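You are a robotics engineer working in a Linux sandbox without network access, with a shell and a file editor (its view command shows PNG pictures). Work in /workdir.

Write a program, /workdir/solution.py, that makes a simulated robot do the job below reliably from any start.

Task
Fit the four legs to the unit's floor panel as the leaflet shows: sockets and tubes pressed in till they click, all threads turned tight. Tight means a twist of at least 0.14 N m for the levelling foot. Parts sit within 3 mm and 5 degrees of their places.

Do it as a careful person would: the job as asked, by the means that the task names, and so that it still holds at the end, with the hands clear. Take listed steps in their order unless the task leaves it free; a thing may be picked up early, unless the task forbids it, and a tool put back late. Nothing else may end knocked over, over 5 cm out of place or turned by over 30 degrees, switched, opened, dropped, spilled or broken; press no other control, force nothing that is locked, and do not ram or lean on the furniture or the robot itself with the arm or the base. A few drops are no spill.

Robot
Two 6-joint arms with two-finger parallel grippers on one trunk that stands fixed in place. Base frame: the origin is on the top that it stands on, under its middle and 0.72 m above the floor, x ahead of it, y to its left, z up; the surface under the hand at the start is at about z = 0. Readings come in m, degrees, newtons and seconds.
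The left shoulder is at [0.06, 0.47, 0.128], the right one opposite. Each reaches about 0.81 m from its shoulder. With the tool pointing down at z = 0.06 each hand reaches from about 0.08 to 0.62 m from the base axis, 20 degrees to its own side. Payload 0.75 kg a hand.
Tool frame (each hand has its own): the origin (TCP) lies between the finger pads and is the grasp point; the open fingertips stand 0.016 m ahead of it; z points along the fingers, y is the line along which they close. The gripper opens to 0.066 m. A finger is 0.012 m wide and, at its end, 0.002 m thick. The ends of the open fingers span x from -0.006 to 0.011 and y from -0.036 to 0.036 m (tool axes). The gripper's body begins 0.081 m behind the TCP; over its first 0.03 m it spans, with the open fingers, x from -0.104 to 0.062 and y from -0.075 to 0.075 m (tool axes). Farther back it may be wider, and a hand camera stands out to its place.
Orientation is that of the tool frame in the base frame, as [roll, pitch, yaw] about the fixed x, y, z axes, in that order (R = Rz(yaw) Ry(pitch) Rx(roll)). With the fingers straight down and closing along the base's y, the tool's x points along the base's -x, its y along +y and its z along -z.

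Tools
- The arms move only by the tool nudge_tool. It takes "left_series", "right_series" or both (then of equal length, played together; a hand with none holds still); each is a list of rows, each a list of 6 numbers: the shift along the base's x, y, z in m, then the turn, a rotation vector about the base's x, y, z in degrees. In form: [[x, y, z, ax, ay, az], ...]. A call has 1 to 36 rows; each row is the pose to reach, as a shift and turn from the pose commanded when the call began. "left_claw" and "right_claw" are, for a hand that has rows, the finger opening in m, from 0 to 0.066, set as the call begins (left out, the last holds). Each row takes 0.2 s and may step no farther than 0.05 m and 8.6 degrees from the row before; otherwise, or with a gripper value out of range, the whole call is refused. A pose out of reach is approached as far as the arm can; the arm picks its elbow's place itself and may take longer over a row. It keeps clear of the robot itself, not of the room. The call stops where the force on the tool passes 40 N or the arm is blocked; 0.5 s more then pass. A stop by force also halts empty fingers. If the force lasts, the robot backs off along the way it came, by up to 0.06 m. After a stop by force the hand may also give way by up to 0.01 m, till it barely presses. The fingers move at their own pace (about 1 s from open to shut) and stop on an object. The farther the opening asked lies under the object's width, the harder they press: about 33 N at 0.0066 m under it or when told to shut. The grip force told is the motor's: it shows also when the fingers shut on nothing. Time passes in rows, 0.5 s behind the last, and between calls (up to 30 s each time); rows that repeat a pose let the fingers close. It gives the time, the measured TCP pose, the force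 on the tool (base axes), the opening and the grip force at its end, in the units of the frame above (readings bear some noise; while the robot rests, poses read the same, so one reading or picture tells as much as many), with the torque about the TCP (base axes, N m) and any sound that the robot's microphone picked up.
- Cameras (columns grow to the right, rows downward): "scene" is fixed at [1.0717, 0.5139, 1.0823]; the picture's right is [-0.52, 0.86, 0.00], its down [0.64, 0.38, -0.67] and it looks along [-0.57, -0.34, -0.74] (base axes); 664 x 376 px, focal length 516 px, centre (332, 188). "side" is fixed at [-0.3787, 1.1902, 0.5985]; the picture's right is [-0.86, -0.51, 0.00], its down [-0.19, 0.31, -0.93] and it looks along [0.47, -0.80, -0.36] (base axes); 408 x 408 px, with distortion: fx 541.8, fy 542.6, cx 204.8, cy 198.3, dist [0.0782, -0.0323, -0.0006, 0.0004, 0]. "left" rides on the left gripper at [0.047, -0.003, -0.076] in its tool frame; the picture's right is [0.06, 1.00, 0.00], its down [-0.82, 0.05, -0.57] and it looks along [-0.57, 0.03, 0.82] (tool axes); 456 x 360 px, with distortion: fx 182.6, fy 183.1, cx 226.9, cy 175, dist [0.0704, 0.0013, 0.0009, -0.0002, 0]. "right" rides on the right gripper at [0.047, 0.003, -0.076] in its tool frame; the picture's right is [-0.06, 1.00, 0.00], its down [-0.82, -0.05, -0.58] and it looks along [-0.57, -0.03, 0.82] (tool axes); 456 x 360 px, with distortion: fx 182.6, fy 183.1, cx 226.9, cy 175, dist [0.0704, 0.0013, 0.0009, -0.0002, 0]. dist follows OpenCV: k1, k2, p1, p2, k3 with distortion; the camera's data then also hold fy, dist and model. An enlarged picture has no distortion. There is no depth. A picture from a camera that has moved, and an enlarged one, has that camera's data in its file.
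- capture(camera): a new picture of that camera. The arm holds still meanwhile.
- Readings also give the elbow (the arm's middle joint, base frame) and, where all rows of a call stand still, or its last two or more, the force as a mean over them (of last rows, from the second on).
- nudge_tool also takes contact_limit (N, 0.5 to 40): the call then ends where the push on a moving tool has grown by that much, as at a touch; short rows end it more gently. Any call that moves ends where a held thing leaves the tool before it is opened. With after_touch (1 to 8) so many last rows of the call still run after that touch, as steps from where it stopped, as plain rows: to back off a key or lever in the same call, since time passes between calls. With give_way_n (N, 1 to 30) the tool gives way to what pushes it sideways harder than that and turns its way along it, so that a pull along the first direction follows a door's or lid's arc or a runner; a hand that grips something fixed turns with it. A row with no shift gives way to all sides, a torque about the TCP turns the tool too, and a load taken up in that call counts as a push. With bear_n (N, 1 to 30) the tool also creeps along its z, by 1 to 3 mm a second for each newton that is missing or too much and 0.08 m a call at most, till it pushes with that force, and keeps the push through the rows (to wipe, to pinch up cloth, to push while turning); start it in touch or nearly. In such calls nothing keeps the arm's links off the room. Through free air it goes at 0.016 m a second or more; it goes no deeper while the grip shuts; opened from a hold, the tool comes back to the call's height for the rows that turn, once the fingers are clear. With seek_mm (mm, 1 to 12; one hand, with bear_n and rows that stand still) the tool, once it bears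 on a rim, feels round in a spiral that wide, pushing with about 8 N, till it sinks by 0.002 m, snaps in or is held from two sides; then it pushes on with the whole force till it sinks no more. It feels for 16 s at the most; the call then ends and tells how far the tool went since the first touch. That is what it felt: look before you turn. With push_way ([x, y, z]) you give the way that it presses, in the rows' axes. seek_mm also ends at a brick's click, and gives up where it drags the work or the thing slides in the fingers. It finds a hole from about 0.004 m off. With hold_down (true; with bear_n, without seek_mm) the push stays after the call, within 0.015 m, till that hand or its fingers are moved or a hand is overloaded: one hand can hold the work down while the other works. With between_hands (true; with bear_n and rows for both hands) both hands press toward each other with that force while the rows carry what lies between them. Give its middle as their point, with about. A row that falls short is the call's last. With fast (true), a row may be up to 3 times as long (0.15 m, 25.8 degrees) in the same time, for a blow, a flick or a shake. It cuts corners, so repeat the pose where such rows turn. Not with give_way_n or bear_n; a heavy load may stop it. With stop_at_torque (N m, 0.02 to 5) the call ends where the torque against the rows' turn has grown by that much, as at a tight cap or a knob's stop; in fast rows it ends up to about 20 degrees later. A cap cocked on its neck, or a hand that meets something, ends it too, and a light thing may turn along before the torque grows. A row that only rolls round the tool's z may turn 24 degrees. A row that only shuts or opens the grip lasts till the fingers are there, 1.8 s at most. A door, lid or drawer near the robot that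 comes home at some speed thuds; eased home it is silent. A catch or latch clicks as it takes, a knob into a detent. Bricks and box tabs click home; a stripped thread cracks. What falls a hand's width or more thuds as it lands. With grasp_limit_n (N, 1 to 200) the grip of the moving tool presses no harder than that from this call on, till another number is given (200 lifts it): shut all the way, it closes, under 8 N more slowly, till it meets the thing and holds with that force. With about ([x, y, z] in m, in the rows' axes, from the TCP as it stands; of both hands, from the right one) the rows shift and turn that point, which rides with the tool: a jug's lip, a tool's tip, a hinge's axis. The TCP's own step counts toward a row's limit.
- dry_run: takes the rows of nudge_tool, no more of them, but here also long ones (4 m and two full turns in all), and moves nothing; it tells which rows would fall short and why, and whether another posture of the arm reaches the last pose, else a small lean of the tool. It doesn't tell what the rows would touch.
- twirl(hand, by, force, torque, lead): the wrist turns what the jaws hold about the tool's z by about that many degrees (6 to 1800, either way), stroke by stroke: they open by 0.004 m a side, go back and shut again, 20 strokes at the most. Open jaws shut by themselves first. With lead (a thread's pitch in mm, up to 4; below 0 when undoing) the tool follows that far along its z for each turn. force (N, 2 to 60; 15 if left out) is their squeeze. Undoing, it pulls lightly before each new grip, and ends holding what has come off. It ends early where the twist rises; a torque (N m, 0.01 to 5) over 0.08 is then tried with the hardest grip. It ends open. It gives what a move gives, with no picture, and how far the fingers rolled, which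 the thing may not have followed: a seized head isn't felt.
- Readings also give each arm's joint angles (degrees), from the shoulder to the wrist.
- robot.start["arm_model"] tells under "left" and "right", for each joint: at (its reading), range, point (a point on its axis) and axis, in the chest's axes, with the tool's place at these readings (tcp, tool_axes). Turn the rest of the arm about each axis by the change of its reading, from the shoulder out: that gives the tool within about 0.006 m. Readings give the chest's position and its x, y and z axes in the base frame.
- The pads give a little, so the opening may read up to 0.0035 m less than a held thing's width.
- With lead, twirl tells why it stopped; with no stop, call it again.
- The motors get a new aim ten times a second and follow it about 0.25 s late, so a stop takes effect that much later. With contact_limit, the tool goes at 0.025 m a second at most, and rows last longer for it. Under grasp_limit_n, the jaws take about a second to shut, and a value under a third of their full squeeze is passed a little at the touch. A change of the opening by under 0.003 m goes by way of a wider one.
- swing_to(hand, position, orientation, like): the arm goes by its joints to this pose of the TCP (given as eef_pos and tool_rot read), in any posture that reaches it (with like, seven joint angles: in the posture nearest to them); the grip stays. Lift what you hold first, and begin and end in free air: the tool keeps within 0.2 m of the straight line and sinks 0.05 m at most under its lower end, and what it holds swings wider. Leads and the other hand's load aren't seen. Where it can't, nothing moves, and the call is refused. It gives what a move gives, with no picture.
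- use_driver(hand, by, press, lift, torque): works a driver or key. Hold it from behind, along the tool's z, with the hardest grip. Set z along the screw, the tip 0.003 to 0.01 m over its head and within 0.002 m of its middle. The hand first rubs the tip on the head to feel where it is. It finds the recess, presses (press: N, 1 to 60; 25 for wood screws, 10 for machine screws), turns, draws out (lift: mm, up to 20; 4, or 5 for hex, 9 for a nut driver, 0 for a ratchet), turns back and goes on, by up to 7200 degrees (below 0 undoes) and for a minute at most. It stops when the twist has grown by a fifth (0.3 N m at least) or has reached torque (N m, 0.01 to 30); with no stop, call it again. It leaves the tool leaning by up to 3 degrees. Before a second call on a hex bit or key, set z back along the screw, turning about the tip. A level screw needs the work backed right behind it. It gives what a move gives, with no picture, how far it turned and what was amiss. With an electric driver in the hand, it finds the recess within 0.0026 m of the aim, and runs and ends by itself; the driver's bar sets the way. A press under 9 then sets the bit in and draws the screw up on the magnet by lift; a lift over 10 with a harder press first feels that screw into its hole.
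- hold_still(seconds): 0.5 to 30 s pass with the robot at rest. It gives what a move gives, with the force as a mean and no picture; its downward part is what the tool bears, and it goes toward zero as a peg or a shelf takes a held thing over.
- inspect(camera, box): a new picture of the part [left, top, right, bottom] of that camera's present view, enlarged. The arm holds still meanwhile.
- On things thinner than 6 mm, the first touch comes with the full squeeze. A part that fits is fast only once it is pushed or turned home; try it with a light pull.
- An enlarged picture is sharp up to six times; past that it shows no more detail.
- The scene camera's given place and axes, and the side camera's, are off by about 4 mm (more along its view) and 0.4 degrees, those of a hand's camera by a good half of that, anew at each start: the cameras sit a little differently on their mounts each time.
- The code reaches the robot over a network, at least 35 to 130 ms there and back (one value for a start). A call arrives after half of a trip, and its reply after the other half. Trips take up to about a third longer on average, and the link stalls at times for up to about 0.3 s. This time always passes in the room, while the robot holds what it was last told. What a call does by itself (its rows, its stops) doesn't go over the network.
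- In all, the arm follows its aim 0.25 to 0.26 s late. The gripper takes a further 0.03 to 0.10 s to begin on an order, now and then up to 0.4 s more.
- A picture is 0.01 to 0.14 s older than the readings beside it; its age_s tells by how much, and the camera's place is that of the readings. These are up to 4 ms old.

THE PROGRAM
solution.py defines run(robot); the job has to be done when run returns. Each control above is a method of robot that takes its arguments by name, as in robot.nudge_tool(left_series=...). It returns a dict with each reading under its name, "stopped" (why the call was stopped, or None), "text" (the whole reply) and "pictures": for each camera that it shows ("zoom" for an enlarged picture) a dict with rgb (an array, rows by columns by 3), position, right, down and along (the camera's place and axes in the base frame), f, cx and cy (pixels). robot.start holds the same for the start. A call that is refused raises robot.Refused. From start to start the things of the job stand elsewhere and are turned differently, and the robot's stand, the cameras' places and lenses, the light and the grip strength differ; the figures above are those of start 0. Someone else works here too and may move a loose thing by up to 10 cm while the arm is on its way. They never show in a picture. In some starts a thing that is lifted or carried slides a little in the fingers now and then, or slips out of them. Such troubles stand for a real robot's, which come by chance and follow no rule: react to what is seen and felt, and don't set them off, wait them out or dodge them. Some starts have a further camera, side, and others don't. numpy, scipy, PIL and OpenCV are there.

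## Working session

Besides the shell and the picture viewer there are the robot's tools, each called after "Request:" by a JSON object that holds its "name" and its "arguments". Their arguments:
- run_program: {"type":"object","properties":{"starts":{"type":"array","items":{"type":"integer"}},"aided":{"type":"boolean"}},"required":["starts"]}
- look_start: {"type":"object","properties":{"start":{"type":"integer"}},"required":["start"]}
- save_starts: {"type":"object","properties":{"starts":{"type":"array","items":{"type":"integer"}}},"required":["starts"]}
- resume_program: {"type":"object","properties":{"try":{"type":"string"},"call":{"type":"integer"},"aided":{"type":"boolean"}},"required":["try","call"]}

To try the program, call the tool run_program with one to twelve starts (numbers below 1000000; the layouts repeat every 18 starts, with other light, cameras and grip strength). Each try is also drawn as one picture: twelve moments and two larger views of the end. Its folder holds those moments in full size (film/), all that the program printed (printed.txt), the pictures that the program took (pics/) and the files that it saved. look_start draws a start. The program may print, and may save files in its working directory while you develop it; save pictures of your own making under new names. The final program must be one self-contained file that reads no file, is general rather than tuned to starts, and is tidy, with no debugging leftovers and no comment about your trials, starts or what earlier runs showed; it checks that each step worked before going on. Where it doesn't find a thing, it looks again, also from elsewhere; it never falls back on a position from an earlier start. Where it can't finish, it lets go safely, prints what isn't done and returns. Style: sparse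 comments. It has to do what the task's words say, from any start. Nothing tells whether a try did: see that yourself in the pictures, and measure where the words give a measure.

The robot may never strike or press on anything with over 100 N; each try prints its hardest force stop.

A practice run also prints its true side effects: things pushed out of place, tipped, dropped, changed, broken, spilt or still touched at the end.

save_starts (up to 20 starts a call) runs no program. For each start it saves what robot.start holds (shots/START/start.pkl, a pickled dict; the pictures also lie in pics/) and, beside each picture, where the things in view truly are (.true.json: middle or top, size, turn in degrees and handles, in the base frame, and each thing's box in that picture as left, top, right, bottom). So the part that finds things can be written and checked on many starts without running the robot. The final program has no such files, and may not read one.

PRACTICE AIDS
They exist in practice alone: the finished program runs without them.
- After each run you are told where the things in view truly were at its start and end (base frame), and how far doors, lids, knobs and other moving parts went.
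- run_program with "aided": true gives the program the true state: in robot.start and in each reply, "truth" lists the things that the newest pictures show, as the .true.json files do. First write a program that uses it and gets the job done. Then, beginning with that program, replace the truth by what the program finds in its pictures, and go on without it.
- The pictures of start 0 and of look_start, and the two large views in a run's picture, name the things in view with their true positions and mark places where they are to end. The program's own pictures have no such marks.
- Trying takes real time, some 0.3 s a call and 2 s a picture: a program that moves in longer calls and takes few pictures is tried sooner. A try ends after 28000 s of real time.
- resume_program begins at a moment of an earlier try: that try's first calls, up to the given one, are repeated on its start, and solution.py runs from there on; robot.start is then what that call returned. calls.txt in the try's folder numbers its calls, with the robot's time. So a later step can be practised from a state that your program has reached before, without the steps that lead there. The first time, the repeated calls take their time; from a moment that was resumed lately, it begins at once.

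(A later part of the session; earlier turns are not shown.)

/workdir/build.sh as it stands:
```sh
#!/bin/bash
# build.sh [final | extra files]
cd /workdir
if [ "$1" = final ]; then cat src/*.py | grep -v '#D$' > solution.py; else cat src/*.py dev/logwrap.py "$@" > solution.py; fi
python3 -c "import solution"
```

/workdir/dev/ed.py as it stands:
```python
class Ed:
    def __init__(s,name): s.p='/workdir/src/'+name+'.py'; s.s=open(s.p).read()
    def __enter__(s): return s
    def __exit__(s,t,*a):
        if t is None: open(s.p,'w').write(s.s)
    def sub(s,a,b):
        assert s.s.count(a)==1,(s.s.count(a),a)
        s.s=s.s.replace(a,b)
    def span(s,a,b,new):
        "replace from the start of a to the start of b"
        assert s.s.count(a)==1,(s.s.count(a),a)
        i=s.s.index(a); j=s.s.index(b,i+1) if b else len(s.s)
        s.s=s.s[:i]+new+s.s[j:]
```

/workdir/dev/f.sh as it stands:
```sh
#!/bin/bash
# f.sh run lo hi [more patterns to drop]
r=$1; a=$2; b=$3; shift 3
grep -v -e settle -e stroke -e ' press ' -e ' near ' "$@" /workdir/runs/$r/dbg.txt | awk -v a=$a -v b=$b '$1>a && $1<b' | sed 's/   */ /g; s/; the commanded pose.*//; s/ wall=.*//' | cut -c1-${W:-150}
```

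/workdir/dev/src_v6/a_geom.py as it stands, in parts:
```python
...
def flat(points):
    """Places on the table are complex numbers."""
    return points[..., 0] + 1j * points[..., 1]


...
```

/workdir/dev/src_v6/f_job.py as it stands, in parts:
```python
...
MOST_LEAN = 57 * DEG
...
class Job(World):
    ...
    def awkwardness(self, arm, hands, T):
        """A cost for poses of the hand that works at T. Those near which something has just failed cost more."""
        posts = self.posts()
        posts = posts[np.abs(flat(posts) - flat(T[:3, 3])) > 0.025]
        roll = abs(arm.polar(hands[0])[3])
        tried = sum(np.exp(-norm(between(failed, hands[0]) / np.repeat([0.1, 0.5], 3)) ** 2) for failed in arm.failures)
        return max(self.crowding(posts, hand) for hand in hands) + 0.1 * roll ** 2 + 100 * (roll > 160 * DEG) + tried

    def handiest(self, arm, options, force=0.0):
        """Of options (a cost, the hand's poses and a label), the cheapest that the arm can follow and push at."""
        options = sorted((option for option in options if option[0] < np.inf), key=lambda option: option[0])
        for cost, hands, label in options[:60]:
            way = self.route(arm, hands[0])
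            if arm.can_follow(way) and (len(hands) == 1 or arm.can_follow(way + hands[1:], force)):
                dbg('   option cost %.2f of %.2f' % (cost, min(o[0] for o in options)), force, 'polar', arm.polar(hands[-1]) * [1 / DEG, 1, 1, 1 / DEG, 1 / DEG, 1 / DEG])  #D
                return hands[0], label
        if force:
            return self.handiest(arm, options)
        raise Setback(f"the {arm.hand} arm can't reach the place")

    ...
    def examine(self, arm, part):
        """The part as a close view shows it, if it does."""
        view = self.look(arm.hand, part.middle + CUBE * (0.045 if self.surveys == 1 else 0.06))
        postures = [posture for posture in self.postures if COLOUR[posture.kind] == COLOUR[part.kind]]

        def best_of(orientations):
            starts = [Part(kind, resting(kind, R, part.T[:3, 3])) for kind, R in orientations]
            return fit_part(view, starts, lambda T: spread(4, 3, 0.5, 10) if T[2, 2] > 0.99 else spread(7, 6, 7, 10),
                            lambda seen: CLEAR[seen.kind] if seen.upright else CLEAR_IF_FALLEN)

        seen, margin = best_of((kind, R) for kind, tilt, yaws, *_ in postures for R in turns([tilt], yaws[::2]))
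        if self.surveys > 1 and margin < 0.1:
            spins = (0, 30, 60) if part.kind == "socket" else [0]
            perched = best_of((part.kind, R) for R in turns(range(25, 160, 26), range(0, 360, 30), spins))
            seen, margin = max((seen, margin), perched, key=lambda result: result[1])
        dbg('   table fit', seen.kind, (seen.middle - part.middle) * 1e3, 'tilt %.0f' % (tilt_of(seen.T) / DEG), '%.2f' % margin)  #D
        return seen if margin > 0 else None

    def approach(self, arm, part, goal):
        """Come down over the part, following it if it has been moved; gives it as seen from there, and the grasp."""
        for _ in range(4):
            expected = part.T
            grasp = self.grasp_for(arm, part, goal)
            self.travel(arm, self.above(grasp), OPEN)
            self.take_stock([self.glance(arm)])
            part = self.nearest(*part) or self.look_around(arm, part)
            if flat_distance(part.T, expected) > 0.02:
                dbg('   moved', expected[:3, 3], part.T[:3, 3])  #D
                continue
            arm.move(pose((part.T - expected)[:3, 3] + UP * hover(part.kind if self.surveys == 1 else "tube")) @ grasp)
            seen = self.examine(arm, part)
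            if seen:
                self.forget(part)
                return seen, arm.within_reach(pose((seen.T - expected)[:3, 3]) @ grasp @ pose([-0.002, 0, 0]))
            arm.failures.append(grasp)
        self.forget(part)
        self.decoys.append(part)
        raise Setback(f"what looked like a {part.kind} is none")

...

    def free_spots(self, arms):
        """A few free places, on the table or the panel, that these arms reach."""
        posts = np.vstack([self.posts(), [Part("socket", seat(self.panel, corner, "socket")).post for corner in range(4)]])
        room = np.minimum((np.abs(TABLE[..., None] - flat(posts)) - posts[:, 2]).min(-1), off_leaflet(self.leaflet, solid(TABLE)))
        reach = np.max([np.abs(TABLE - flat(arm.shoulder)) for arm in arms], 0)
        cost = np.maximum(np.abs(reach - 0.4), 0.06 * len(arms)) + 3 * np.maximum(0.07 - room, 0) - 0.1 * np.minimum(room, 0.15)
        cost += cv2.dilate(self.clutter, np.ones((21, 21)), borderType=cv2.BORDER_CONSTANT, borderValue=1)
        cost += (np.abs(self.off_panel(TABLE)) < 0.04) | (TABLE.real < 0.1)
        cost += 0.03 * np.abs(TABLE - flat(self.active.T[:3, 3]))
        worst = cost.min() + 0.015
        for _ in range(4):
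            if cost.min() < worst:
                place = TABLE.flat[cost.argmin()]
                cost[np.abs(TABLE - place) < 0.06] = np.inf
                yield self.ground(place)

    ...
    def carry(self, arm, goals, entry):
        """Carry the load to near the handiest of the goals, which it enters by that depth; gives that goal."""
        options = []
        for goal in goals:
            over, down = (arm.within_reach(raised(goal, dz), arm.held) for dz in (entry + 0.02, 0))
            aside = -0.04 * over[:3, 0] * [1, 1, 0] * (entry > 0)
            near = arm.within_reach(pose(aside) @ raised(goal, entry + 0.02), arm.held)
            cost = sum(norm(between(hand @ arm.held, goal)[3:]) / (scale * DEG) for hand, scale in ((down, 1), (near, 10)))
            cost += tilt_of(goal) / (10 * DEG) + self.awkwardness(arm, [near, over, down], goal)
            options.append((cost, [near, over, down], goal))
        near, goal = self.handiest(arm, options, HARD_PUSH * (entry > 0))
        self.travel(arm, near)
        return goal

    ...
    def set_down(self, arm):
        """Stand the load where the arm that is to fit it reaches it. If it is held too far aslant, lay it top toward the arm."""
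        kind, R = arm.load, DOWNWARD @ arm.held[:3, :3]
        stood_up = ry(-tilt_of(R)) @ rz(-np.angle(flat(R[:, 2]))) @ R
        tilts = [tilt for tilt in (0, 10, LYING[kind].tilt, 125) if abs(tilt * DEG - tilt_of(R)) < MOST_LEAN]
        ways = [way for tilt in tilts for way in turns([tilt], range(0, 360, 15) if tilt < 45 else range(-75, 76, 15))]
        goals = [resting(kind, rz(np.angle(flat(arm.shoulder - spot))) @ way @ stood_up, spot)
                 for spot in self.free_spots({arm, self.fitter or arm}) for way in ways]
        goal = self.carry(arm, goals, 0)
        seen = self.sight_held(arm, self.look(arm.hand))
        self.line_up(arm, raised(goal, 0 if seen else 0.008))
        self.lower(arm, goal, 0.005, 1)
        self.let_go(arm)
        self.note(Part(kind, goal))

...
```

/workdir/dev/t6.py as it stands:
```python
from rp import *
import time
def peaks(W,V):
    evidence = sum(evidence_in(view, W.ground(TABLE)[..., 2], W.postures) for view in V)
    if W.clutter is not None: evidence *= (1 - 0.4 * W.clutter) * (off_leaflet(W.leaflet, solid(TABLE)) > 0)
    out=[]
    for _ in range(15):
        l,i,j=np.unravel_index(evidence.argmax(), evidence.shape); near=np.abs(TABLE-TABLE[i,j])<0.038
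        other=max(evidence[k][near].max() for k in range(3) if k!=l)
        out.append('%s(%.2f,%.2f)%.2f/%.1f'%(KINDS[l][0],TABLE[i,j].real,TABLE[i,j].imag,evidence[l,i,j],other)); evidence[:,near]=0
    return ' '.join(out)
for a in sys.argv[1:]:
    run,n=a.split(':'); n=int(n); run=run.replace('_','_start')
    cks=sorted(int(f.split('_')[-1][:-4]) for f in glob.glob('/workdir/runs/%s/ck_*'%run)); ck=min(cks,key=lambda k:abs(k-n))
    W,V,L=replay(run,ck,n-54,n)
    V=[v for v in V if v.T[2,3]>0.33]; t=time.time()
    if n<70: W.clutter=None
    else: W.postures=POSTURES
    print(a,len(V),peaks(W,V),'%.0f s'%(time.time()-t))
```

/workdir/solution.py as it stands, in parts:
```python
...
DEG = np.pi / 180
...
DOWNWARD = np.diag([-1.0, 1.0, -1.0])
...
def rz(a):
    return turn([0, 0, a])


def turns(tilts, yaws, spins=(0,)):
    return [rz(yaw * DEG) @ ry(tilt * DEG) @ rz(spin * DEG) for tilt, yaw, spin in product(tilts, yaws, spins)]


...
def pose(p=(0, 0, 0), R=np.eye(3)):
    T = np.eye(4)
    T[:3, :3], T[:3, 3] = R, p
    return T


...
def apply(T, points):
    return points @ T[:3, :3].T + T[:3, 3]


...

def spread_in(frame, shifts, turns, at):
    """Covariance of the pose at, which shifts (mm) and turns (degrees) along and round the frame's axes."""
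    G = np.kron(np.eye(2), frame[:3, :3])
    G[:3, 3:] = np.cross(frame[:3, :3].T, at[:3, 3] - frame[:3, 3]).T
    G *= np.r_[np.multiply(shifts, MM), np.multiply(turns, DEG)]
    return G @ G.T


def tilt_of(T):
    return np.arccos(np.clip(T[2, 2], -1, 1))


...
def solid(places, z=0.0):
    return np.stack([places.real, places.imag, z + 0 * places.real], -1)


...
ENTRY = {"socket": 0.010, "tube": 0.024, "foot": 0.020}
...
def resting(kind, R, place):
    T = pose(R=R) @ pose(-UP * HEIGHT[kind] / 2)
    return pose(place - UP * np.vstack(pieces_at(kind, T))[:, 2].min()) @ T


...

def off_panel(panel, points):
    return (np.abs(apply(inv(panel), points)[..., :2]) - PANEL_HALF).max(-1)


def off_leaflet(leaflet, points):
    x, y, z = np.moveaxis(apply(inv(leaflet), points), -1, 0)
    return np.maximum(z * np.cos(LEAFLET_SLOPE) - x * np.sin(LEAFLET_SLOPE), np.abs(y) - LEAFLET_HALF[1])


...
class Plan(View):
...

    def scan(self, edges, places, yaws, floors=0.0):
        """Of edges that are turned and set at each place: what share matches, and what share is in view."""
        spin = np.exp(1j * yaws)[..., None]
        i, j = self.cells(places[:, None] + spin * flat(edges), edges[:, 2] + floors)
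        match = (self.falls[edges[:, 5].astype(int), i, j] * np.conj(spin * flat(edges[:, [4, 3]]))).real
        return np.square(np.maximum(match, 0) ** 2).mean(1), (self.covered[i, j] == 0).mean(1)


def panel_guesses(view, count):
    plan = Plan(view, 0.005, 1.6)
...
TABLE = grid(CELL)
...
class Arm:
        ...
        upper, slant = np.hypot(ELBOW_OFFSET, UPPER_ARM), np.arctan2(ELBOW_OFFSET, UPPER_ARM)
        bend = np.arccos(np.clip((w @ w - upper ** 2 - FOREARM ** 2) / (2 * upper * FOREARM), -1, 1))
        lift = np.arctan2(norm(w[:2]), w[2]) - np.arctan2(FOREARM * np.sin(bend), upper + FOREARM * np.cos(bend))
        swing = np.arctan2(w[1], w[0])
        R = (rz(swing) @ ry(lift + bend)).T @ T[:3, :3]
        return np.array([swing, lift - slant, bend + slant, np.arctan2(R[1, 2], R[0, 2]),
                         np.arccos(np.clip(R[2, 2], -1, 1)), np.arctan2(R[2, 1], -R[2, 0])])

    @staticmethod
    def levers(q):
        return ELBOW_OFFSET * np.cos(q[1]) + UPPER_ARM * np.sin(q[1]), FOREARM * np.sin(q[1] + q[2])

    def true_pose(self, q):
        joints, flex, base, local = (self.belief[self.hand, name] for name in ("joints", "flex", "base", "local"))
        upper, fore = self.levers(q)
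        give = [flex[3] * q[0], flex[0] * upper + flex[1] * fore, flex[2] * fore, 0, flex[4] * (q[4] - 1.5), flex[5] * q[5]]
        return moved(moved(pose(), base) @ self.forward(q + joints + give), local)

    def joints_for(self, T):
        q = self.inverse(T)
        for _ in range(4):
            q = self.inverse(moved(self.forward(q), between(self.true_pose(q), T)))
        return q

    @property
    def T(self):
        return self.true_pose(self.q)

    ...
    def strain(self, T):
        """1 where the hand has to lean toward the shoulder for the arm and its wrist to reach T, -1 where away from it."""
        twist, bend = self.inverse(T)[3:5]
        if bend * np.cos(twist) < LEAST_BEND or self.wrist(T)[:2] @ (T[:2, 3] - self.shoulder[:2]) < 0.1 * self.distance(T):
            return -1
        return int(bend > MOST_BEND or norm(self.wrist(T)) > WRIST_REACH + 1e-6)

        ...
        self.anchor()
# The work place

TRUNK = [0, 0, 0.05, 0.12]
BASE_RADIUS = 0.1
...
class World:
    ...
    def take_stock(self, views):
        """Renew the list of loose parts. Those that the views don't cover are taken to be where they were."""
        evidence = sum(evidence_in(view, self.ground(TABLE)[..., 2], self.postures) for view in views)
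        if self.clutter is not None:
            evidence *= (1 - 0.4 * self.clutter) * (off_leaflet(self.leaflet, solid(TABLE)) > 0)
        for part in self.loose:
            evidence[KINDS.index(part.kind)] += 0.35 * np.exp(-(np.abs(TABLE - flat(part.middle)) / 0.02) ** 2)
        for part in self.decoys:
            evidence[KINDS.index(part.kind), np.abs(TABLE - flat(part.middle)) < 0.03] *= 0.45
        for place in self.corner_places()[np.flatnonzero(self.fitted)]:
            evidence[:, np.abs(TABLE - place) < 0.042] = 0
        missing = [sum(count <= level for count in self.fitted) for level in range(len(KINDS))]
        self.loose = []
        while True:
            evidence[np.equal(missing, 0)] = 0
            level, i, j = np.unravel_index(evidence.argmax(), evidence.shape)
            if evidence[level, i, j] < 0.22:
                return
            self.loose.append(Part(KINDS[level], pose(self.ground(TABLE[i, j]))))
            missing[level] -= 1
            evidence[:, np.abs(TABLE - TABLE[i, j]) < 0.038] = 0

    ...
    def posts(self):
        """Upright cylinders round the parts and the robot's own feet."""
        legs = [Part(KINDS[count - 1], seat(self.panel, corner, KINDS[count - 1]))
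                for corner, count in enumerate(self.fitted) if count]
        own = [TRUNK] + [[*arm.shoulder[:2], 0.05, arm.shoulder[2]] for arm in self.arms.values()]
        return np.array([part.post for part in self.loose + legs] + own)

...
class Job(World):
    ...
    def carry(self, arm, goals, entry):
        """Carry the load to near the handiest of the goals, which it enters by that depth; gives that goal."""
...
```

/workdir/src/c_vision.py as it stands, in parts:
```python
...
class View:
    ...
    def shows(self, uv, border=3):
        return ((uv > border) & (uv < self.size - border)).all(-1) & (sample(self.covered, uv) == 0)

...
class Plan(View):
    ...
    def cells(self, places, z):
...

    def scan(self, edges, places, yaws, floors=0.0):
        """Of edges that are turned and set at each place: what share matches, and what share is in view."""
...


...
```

```bash
cd /workdir/dev; python3 - <<'E'
from ed import Ed
with Ed('c_vision') as e:
    e.span('''    def scan(self''','''def panel_guesses''','''    def scan(self, edges, places, yaws, floors=0.0, balance=0.0):
        """Of edges that are turned and set at each place: what share matches, less so if on one side only, and what share shows."""
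        spin, ways = np.exp(1j * yaws)[..., None], flat(edges[:, [4, 3]])
        i, j = self.cells(places[:, None] + spin * flat(edges), edges[:, 2] + floors)
        match = np.square(np.maximum((self.falls[edges[:, 5].astype(int), i, j] * np.conj(spin * ways)).real, 0) ** 2)
        return match.mean(1) - balance * np.abs(match @ ways) / len(ways), (self.covered[i, j] == 0).mean(1)


''')
    e.sub("np.angle(out[own]), floors[own, None])","np.angle(out[own]), floors[own, None], 0.3 * (tilt > 0))")
E
(python3 t6.py 024_14535:319 024_14554:135  > /tmp/a.txt &  python3 t6.py 024_14612:247 024_14612:336  > /tmp/b.txt; wait); cat /tmp/a.txt /tmp/b.txt; for r in 14400 14439 14458 14477 14496 14573; do echo $r; W=110 ./f.sh 024_start$r 0 10000 -e survey -e lower -e gripped -e CK -e 'held fit' -e Setback -e 'panel?' | awk '/DROP/{p=1} p{print} /RIGHTED/{p=0}' | grep -v ' 32 polar' | head -24; done
```

```text
024_14535:319 20 s(0.52,-0.28)2.55/-0.1 f(0.25,-0.14)1.86/-0.0 f(0.37,0.35)1.67/-0.1 t(0.46,-0.12)1.53/0.3 s(0.27,0.18)1.44/0.0 f(0.16,-0.13)1.32/-0.1 s(0.25,0.35)1.21/-0.2 f(0.45,0.47)1.11/0.0 s(0.07,-0.19)1.07/-0.1 t(0.17,0.56)0.90/0.2 t(0.14,0.33)0.83/0.2 t(0.20,-0.06)0.65/-0.1 t(0.40,-0.43)0.31/0.1 t(0.49,0.12)0.31/-0.0 f(0.24,-0.48)0.20/0.1 283 s
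024_14554:135 20 t(0.37,-0.31)2.16/0.6 t(0.50,-0.40)1.87/0.4 s(0.10,0.02)1.61/-0.4 s(0.50,-0.27)1.39/-0.2 t(0.32,0.26)1.21/0.3 s(0.28,0.46)1.07/-0.2 f(0.11,0.16)0.97/0.1 f(0.25,-0.28)0.96/0.1 t(0.13,0.25)0.79/0.3 f(0.25,-0.37)0.68/-0.1 f(0.12,0.34)0.54/0.0 s(0.30,0.12)0.35/-0.2 t(0.49,0.07)0.32/-0.0 t(0.48,0.11)0.31/-0.0 t(0.40,-0.53)0.22/0.0 246 s
024_14612:247 20 t(0.27,0.22)2.50/0.6 t(0.47,0.23)2.46/0.5 f(0.35,0.29)1.71/-0.1 f(0.53,-0.34)1.42/-0.0 s(0.44,-0.40)1.24/-0.2 f(0.39,0.41)1.16/-0.1 s(0.12,0.35)1.02/-0.0 s(0.39,-0.32)0.92/-0.2 t(0.22,-0.44)0.77/0.2 f(0.11,-0.29)0.70/0.1 s(0.44,0.59)0.46/-0.1 t(0.16,-0.25)0.38/0.0 t(0.50,-0.11)0.32/-0.0 t(0.50,-0.15)0.29/-0.0 t(0.50,-0.07)0.23/0.0 268 s
024_14612:336 20 f(0.35,0.29)2.85/-0.3 s(0.39,-0.32)2.77/-0.4 t(0.47,0.23)2.47/0.6 f(0.53,-0.34)2.09/-0.1 s(0.44,0.59)1.32/-0.2 t(0.27,0.22)1.17/0.4 s(0.12,0.35)0.95/-0.0 s(0.44,-0.40)0.90/-0.2 f(0.39,0.41)0.86/-0.1 t(0.22,-0.44)0.82/0.2 f(0.11,-0.29)0.71/-0.0 t(0.50,0.00)0.57/-0.0 t(0.50,-0.13)0.36/0.1 t(0.50,-0.04)0.32/-0.0 t(0.50,-0.09)0.28/-0.0 256 s
14400
73 DROP socket -20 [0.11 0.1 0.16]
139 table fit socket [ 0.47 -1.04 0.24] tilt 0 0.30
141 !! RIGHTED socket 68
144 DROP socket -10 [0.11 0.01 0.16]
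210 table fit socket [ 1.3 -0.29 0.59] tilt 0 0.30
213 !! RIGHTED socket 69
216 DROP socket 20 [0.11 0.04 0.16]
280 table fit socket [ 0.37 2.27 -0.3 ] tilt 0 0.30
282 !! RIGHTED socket 66
321 DROP foot -10 [0.35 0.17 0.16]
382 option cost 3.07 of 3.07 0 polar [-19. 0.19 0.03 -75. 0. 0. ]
387 table fit foot [ 1.31 -1.51 0.93] tilt 79 -0.26
388 option cost 3.34 of 3.34 0 polar [-19.72 0.2 0.03 90. 0. 0. ]
393 table fit foot [6.36 5.55 8.54] tilt 66 -0.26
394 option cost 3.56 of 3.56 0 polar [-17.49 0.19 0.03 -30. 0. 0. ]
398 table fit tube [13.15 1.76 31.43] tilt 92 -0.16
399 option cost 3.66 of 3.66 0 polar [ -18.61 0.19 0.03 -120. 0. 0. ]
403 table fit foot [ 5.98 -1.48 5.13] tilt 85 -0.21
412 option cost 0.16 of 0.16 0 polar [ 30.72 0.42 0.03 -60. 0. 0. ]
416 table fit foot [ 0.7 -1.56 0.3 ] tilt 0 0.25
418 !! RIGHTED foot 97
14439
72 DROP socket 20 [ 0.29 -0.24 0.16]
139 table fit socket [ 1. -0.41 3.99] tilt 100 0.19
140 option cost 6.68 of 6.68 0.0 polar [29.32 0.35 0.03 96.95 45.99 5.72]
145 option cost 0.62 of 0.62 0 polar [ 57.55 0.47 0.05 -59.37 46.85 27.63]
159 table fit socket [-0.37 -0.46 -0.81] tilt 0 0.30
161 !! RIGHTED socket 89
186 DROP tube -50 [0.29 0.19 0.16]
248 option cost 0.01 of 0.01 0 polar [-58.47 0.44 0.07 -0. 0. 0. ]
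252 table fit tube [ 0.19 -0.42 -28.9 ] tilt 92 0.19
253 option cost 6.15 of 6.15 0.0 polar [-58.93 0.45 0.04 149.03 20.81 31.5 ]
259 option cost 0.38 of 0.38 0 polar [ -2.03 0.41 0.05 44.56 -38.17 38.88]
268 option cost 0.08 of 0.08 0 polar [-2.55 0.4 0.05 -0. 0. 0. ]
272 table fit tube [ 2.15 0.89 -1.66] tilt 0 0.39
274 !! RIGHTED tube 88
300 DROP socket 35 [ 0.23 -0.16 0.16]
367 table fit socket [-1.27 0.08 -0.64] tilt 0 0.30
369 !! RIGHTED socket 69
14458
89 DROP socket 35 [0.17 0.31 0.16]
156 table fit socket [-1.16 -1.21 -0.33] tilt 0 0.30
158 !! RIGHTED socket 69
161 DROP socket -20 [0.17 0.25 0.16]
221 option cost 0.04 of 0.04 0 polar [-69.31 0.2 0.05 -30. 0. 0. ]
225 table fit socket [ 0.87 -1.59 -0.49] tilt 0 0.30
229 option cost 0.03 of 0.03 0 polar [12.38 0.46 0.04 10.46 0.19 -0.19]
280 table fit socket [ 1.35 -0.82 -1.63] tilt 1 0.25
350 moved [0.51 0.57 0. ] [0.52 0.54 0. ]
358 table fit socket [ 0.73 -1.79 -1.12] tilt 0 0.27
360 !! RIGHTED socket 199
384 DROP foot 10 [0.18 0.2 0.16]
446 option cost 0.23 of 0.23 0 polar [-56.52 0.36 0.05 -60. 0. 0. ]
450 table fit foot [-0.33 1.72 1.04] tilt 179 0.13
451 option cost 13.12 of 13.12 0.0 polar [-56.83 0.36 0.05 102.2 51.93 11. ]
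457 option cost 9.03 of 9.03 0 polar [ 13.18 0.47 0.03 29.35 -17.78 31.88]
466 option cost 0.05 of 0.05 0 polar [12.33 0.46 0.03 0. 0. 0. ]
470 table fit foot [-1.02 0.48 4.73] tilt 74 0.12
471 option cost 6.66 of 6.66 0.0 polar [ 12.36 0.45 0.03 25.5 24.96 -29.63]
476 option cost 0.03 of 0.03 0 polar [ 12.58 0.46 0.03 29.5 -17.96 31.42]
486 option cost 0.05 of 0.05 0 polar [12.33 0.46 0.03 0. 0. 0. ]
490 table fit foot [-2.42 -0.41 -0.95] tilt 0 0.34
492 !! RIGHTED foot 108
14477
73 DROP socket -50 [0.16 0.12 0.16]
140 table fit socket [0.05 0.33 4.56] tilt 101 0.19
141 option cost 5.21 of 5.21 0.0 polar [ -86.57 0.22 0.03 -143.19 -33.29 44.45]
147 option cost 0.24 of 0.24 0 polar [-58.33 0.43 0.05 -44.63 31.92 32.51]
162 table fit socket [-0.34 -1.14 -0.49] tilt 0 0.30
164 !! RIGHTED socket 91
167 DROP socket 20 [0.38 0.12 0.16]
232 table fit socket [ 0.27 0.85 -0.43] tilt 0 0.29
234 !! RIGHTED socket 67
237 DROP socket 10 [0.17 0.1 0.16]
301 table fit socket [-1.56 1.96 -0.03] tilt 0 0.29
306 !! RIGHTED socket 69
14496
73 DROP socket 10 [0.35 0.21 0.16]
140 table fit socket [-0.6 0.41 -0.34] tilt 1 0.29
142 !! RIGHTED socket 69
167 DROP foot 35 [ 0.11 -0.03 0.16]
230 option cost 1.97 of 1.97 0 polar [-90.45 0.53 0.03 30. -5. 8.66]
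234 table fit foot [-2.93 -0.6 10.67] tilt 152 0.09
303 option cost 2.46 of 2.46 0 polar [ 91.01 0.41 0.03 -120. 8.66 -5. ]
307 table fit foot [-3.16 0.51 11.75] tilt 152 0.10
308 option cost 12.95 of 12.95 0.0 polar [ 91.26 0.41 0.04 77.5 50.64 -21.73]
314 option cost 9.04 of 9.04 0 polar [ 82.14 0.35 0.03 -14.34 2.31 8.91]
323 option cost 0.03 of 0.03 0 polar [ 82.62 0.34 0.03 -15. 0. 0. ]
327 table fit foot [0.45 2.5 6.56] tilt 73 0.16
328 option cost 5.14 of 5.14 0.0 polar [ 83.4 0.34 0.03 -14.28 -11.57 -26.32]
333 option cost 0.58 of 0.58 0 polar [ 83.19 0.34 0.03 104.34 -43.9 -11.3 ]
341 option cost 0.03 of 0.03 0 polar [ 82.62 0.34 0.03 -15. 0. 0. ]
345 table fit foot [1.14 0.24 0.09] tilt 0 0.40
347 !! RIGHTED foot 180
14573
72 DROP socket -50 [ 0.43 -0.24 0.16]
139 table fit socket [-1.24 -0.04 8.13] tilt 24 0.22
140 option cost 2.76 of 2.76 0.0 polar [35.35 0.51 0.05 93.28 14.54 -0.04]
145 option cost 0.00 of 0.00 0 polar [76.39 0.46 0.04 -0.42 0. 9.22]
158 table fit socket [-0.05 0.18 0.35] tilt 0 0.29
160 !! RIGHTED socket 88
163 DROP socket 10 [ 0.2 -0.06 0.16]
228 table fit socket [ 0.39 -1.48 4.01] tilt 101 0.21
229 option cost 5.05 of 5.05 0.0 polar [ 74. 0.3 0.03 -113.84 -50.99 22.66]
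234 option cost 0.52 of 0.52 0 polar [ 82.86 0.34 0.03 103.76 -44.02 -11.02]
248 table fit socket [-0.08 0.09 -0.14] tilt 1 0.30
251 !! RIGHTED socket 88
254 DROP socket -35 [ 0.22 -0.13 0.16]
319 table fit socket [-2.46 -5.06 7.36] tilt 34 0.22
320 option cost 0.91 of 0.91 0.0 polar [ 59. 0.31 0.05 13.38 5.97 -24.04]
325 option cost 0.02 of 0.02 0 polar [ 76.27 0.46 0.04 -14.13 2.38 8.97]
340 table fit socket [ 0.59 -1.62 -0.04] tilt 0 0.29
342 !! RIGHTED socket 88
```

```bash
cd /workdir/dev; python3 - <<'E'
from ed import Ed
with Ed('c_vision') as e:
    e.span('''    def scan(self''','''def panel_guesses''','''    def scan(self, edges, places, yaws, floors=0.0):
        """Of edges that are turned and set at each place: what share matches, and what share is in view."""
        spin = np.exp(1j * yaws)[..., None]
        i, j = self.cells(places[:, None] + spin * flat(edges), edges[:, 2] + floors)
        match = (self.falls[edges[:, 5].astype(int), i, j] * np.conj(spin * flat(edges[:, [4, 3]]))).real
        return np.square(np.maximum(match, 0) ** 2).mean(1), (self.covered[i, j] == 0).mean(1)


''')
    e.sub("np.angle(out[own]), floors[own, None], 0.3 * (tilt > 0))","np.angle(out[own]), floors[own, None])")
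with Ed('e_world') as e:
    e.sub("(off_leaflet(self.leaflet, solid(TABLE)) > 0)","np.clip(off_leaflet(self.leaflet, solid(TABLE)) / 0.04, 0, 1)")
    e.sub("# The work place","\n\n# The work place")
with Ed('a_geom') as e:
    e.sub("def spread_in(frame, shifts, turns, at)","def spread_in(frame, shifts, angles, at)")
    e.sub("np.multiply(turns, DEG)","np.multiply(angles, DEG)")
with Ed('f_job') as e:
    e.sub("for cost, hands, label in options[:60]:","for _, hands, label in options[:60]:")
    e.sub("% (cost, min(o[0]","% (_, min(o[0]")
    e.sub('"""The part as a close view shows it, if it does."""','"""The part as a close view shows it, and by what margin it does so clearly."""')
    e.sub("        return seen if margin > 0 else None\n","        return seen, margin\n")
    e.sub('''gives it as seen from there, and the grasp."""
''','''gives it as seen from there, and the grasp."""
        glimpses = []
''')
    e.sub('''            seen = self.examine(arm, part)
            if seen:
''','''            seen, margin = self.examine(arm, part)
            if margin > -0.1 * any(seen.agrees_with(glimpse) for glimpse in glimpses):
''')
    e.sub('''            arm.failures.append(grasp)
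''','''            arm.failures.append(grasp)
            glimpses.append(seen)
''')
    e.sub('''            cost += tilt_of(goal) / (10 * DEG) + self.awkwardness(arm, [near, over, down], goal)
''','''            cost += self.askew(arm, down, goal) / (10 * DEG) + self.awkwardness(arm, [near, over, down], goal)
''')
    e.sub('''    def free_spots(self''','''    @staticmethod
    def askew(arm, hand, T):
        """How far from its top a part has to be held when it is taken up again, after the hand has left it at T."""
        if tilt_of(T) < MOST_LEAN:
            return tilt_of(T)
        hands = [hand @ pose(R=R) for R in turns(range(-180, 180, 9), [0])]
        angles = [tilt_of(inv(T) @ other @ pose(R=DOWNWARD)) for other in hands
                  if -other[2, 2] > np.cos(MOST_LEAN) and not arm.strain(other)]
        return MOST_LEAN + min(angles, default=np.pi)

    def free_spots(self''')
    e.sub('''If it is held too far aslant, lay it top toward the arm."""''','''If it is held too far aslant, lay it down."""')
'''[:-3])
    e.sub('''        ways = [way for tilt in tilts for way in turns([tilt], range(0, 360, 15) if tilt < 45 else range(-75, 76, 15))]
        goals = [resting(kind, rz(np.angle(flat(arm.shoulder - spot))) @ way @ stood_up, spot)
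                 for spot in self.free_spots({arm, self.fitter or arm}) for way in ways]
''','''        goals = [resting(kind, way @ stood_up, spot)
                 for spot in self.free_spots({arm, self.fitter or arm}) for way in turns(tilts, range(0, 360, 15))]
''')
with Ed('b_parts') as e:
    e.sub('''

def off_panel(''','''
    def agrees_with(self, other):
        return self.kind == other.kind and norm(self.middle - other.middle) < 0.005 and self.T[:3, 2] @ other.T[:3, 2] > 0.99


def off_panel(''')
E
cd ..; grep -n "aslant" -A8 src/f_job.py; ./build.sh final; python3 dev/lint.py | grep -v "unused local"; awk 'length>130{print FILENAME": "FNR": "length}' solution.py; W=150 dev/f.sh 024_start14516 0 10000 -e survey -e lower -e gripped -e 'panel?' | head -70
```

```text
364:        """Stand the load where the arm that is to fit it reaches it. If it is held too far aslant, lay it down."""
365-        kind, R = arm.load, DOWNWARD @ arm.held[:3, :3]
366-        stood_up = ry(-tilt_of(R)) @ rz(-np.angle(flat(R[:, 2]))) @ R
367-        tilts = [tilt for tilt in (0, 10, LYING[kind].tilt, 125) if abs(tilt * DEG - tilt_of(R)) < MOST_LEAN]
368-        goals = [resting(kind, way @ stood_up, spot)
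369-                 for spot in self.free_spots({arm, self.fitter or arm}) for way in turns(tilts, range(0, 360, 15))]
370-        goal = self.carry(arm, goals, 0)
371-        seen = self.sight_held(arm, self.look(arm.hand))
372-        self.line_up(arm, raised(goal, 0 if seen else 0.008))
unknown attrs {'_replace': 151, 'start': 600, 'Refused': 726, 'nudge_tool': 735, 'swing_to': 727, 'dry_run': 770, 'capture': 862, 'inspect': 861}
shadow edge_offsets s
shadow panel_guesses s
undefined set() unused globals {'run'} unused attrs {'__getitem__'}
long lines [1189, 1226, 1355] lines 1590
solution.py: 1189: 135
solution.py: 1226: 133
solution.py: 1355: 136
61 CK socket [ 0.25 -0.28] right 2 right t=105
63 option cost 0.02 of 0.02 32 polar [ 82.33 0.47 0.04 -23.86 0. 0. ]
67 table fit socket [-1.78 -1.78 0.03] tilt 0 0.30
72 DROP socket 10 [ 0.24 -0.19 0.16]
72 !! Setback: test drop
133 CK socket [ 0.13 -0.34] right 2 right t=240
194 option cost 14.13 of 1.71 32 polar [82.33 0.47 0.04 -6.19 0. 0. ]
198 table fit socket [-0.35 -1.32 0.64] tilt 0 0.30
202 !! RIGHTED socket 130
205 DROP socket -10 [ 0.15 -0.19 0.16]
205 !! Setback: test drop
264 CK socket [ 0.07 -0.34] right 2 right t=410
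276 option cost 2.73 of 1.02 32 polar [82.35 0.47 0.04 2.93 -1.02 19.97]
280 table fit socket [-0.87 2.46 4.97] tilt 101 0.20
340 !! Setback: the right arm can't reach the place
347 CK socket [ 0.07 -0.34] right 2 right t=472
356 option cost 2.30 of 1.27 32 polar [82.35 0.47 0.04 3.4 -0.59 9.98]
360 table fit socket [-0.88 -1.36 4.75] tilt 101 0.21
420 !! Setback: the right arm can't reach the place
427 CK socket [ 0.07 -0.34] right 2 right t=505
444 option cost 2.88 of 1.66 32 polar [82.33 0.47 0.04 3.36 -0.59 9.98]
448 table fit socket [-1.14 -1.25 4.62] tilt 101 0.22
508 !! Setback: the right arm can't reach the place
515 CK socket [ 0.07 -0.34] right 2 right t=538
536 option cost 3.47 of 2.05 32 polar [82.3 0.47 0.04 3.55 -0.62 9.98]
540 table fit socket [-1.05 -1.44 4.72] tilt 101 0.22
600 !! Setback: the right arm can't reach the place
607 CK socket [ 0.07 -0.34] right 2 right t=572
642 option cost 4.07 of 2.11 32 polar [82.35 0.47 0.04 3.43 -0.6 9.98]
646 table fit socket [-0.82 -1.5 4.34] tilt 101 0.22
706 !! Setback: the right arm can't reach the place
713 CK socket [ 0.07 -0.34] right 2 right t=610
761 option cost 4.67 of 2.12 32 polar [82.37 0.47 0.04 3.32 -0.58 9.98]
765 table fit socket [-0.95 -1.47 4.56] tilt 101 0.22
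825 !! Setback: the right arm can't reach the place
832 CK socket [ 0.07 -0.34] right 2 right t=648
889 option cost 5.26 of 2.12 32 polar [82.33 0.47 0.04 3.4 -0.59 9.98]
893 table fit socket [-0.99 -1.49 4.59] tilt 101 0.22
953 !! Setback: the right arm can't reach the place
960 CK socket [ 0.07 -0.34] right 2 right t=687
1018 option cost 5.67 of 2.12 32 polar [ 82.34 0.47 0.04 -11.53 4. 19.6 ]
1022 table fit socket [-0.92 -1.6 4.81] tilt 101 0.21
1082 !! Setback: the right arm can't reach the place
1089 CK socket [ 0.07 -0.34] right 2 right t=726
1209 !! Setback: the right arm can't reach the place
1216 CK socket [ 0.07 -0.34] right 2 right t=754
1336 !! Setback: the right arm can't reach the place
1343 CK socket [ 0.07 -0.34] right 2 right t=782
1463 !! Setback: the right arm can't reach the place
1470 CK socket [ 0.07 -0.34] right 2 right t=810
1590 !! Setback: the right arm can't reach the place
1597 CK socket [ 0.07 -0.34] right 2 right t=839
1717 !! Setback: the right arm can't reach the place
1724 CK socket [ 0.07 -0.34] right 2 right t=868
1844 !! Setback: the right arm can't reach the place
1851 CK socket [ 0.07 -0.34] right 2 right t=896
1971 !! Setback: the right arm can't reach the place
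1978 CK socket [ 0.07 -0.34] right 2 right t=925
2098 !! Setback: the right arm can't reach the place
2105 CK socket [ 0.07 -0.34] right 2 right t=953
2225 !! Setback: the right arm can't reach the place
2232 CK socket [ 0.07 -0.34] right 2 right t=982
2352 !! Setback: the right arm can't reach the place
2358 END
```

```bash
cd /workdir/dev; awk 'length>130' ../solution.py; python3 - <<'E'
from ed import Ed
with Ed('f_job') as e:
    e.sub('''                options.append((tilt_of(R) / (10 * DEG) + (hand[2, 1] / 0.1) ** 2 + self.awkwardness(arm, [hand], hand), [hand], None))
''','''                cost = tilt_of(R) / (10 * DEG) + (hand[2, 1] / 0.1) ** 2 + self.awkwardness(arm, [hand], hand)
                options.append((cost, [hand], None))
''')
    e.sub('''            return np.minimum(np.r_[off_panel(T, posts[:, :3]) - posts[:, 2], off_leaflet(self.leaflet, apply(T, rim)).min()], 0.015)
''','''            gaps = np.r_[off_panel(T, posts[:, :3]) - posts[:, 2], off_leaflet(self.leaflet, apply(T, rim)).min()]
            return np.minimum(gaps, 0.015)
''')
    e.sub('''        goal = self.carry(arm, [aimed_at @ pose(R=rz(yaw * DEG)) for yaw in range(0, 360, 90 if kind == "socket" else 15)], ENTRY[kind])
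''','''        ways = turns([0], range(0, 360, 90 if kind == "socket" else 15))
        goal = self.carry(arm, [aimed_at @ pose(R=way) for way in ways], ENTRY[kind])
''')
E
cd ..; ./build.sh
```

```text
                options.append((tilt_of(R) / (10 * DEG) + (hand[2, 1] / 0.1) ** 2 + self.awkwardness(arm, [hand], hand), [hand], None))
            return np.minimum(np.r_[off_panel(T, posts[:, :3]) - posts[:, 2], off_leaflet(self.leaflet, apply(T, rim)).min()], 0.015)
        goal = self.carry(arm, [aimed_at @ pose(R=rz(yaw * DEG)) for yaw in range(0, 360, 90 if kind == "socket" else 15)], ENTRY[kind])
```

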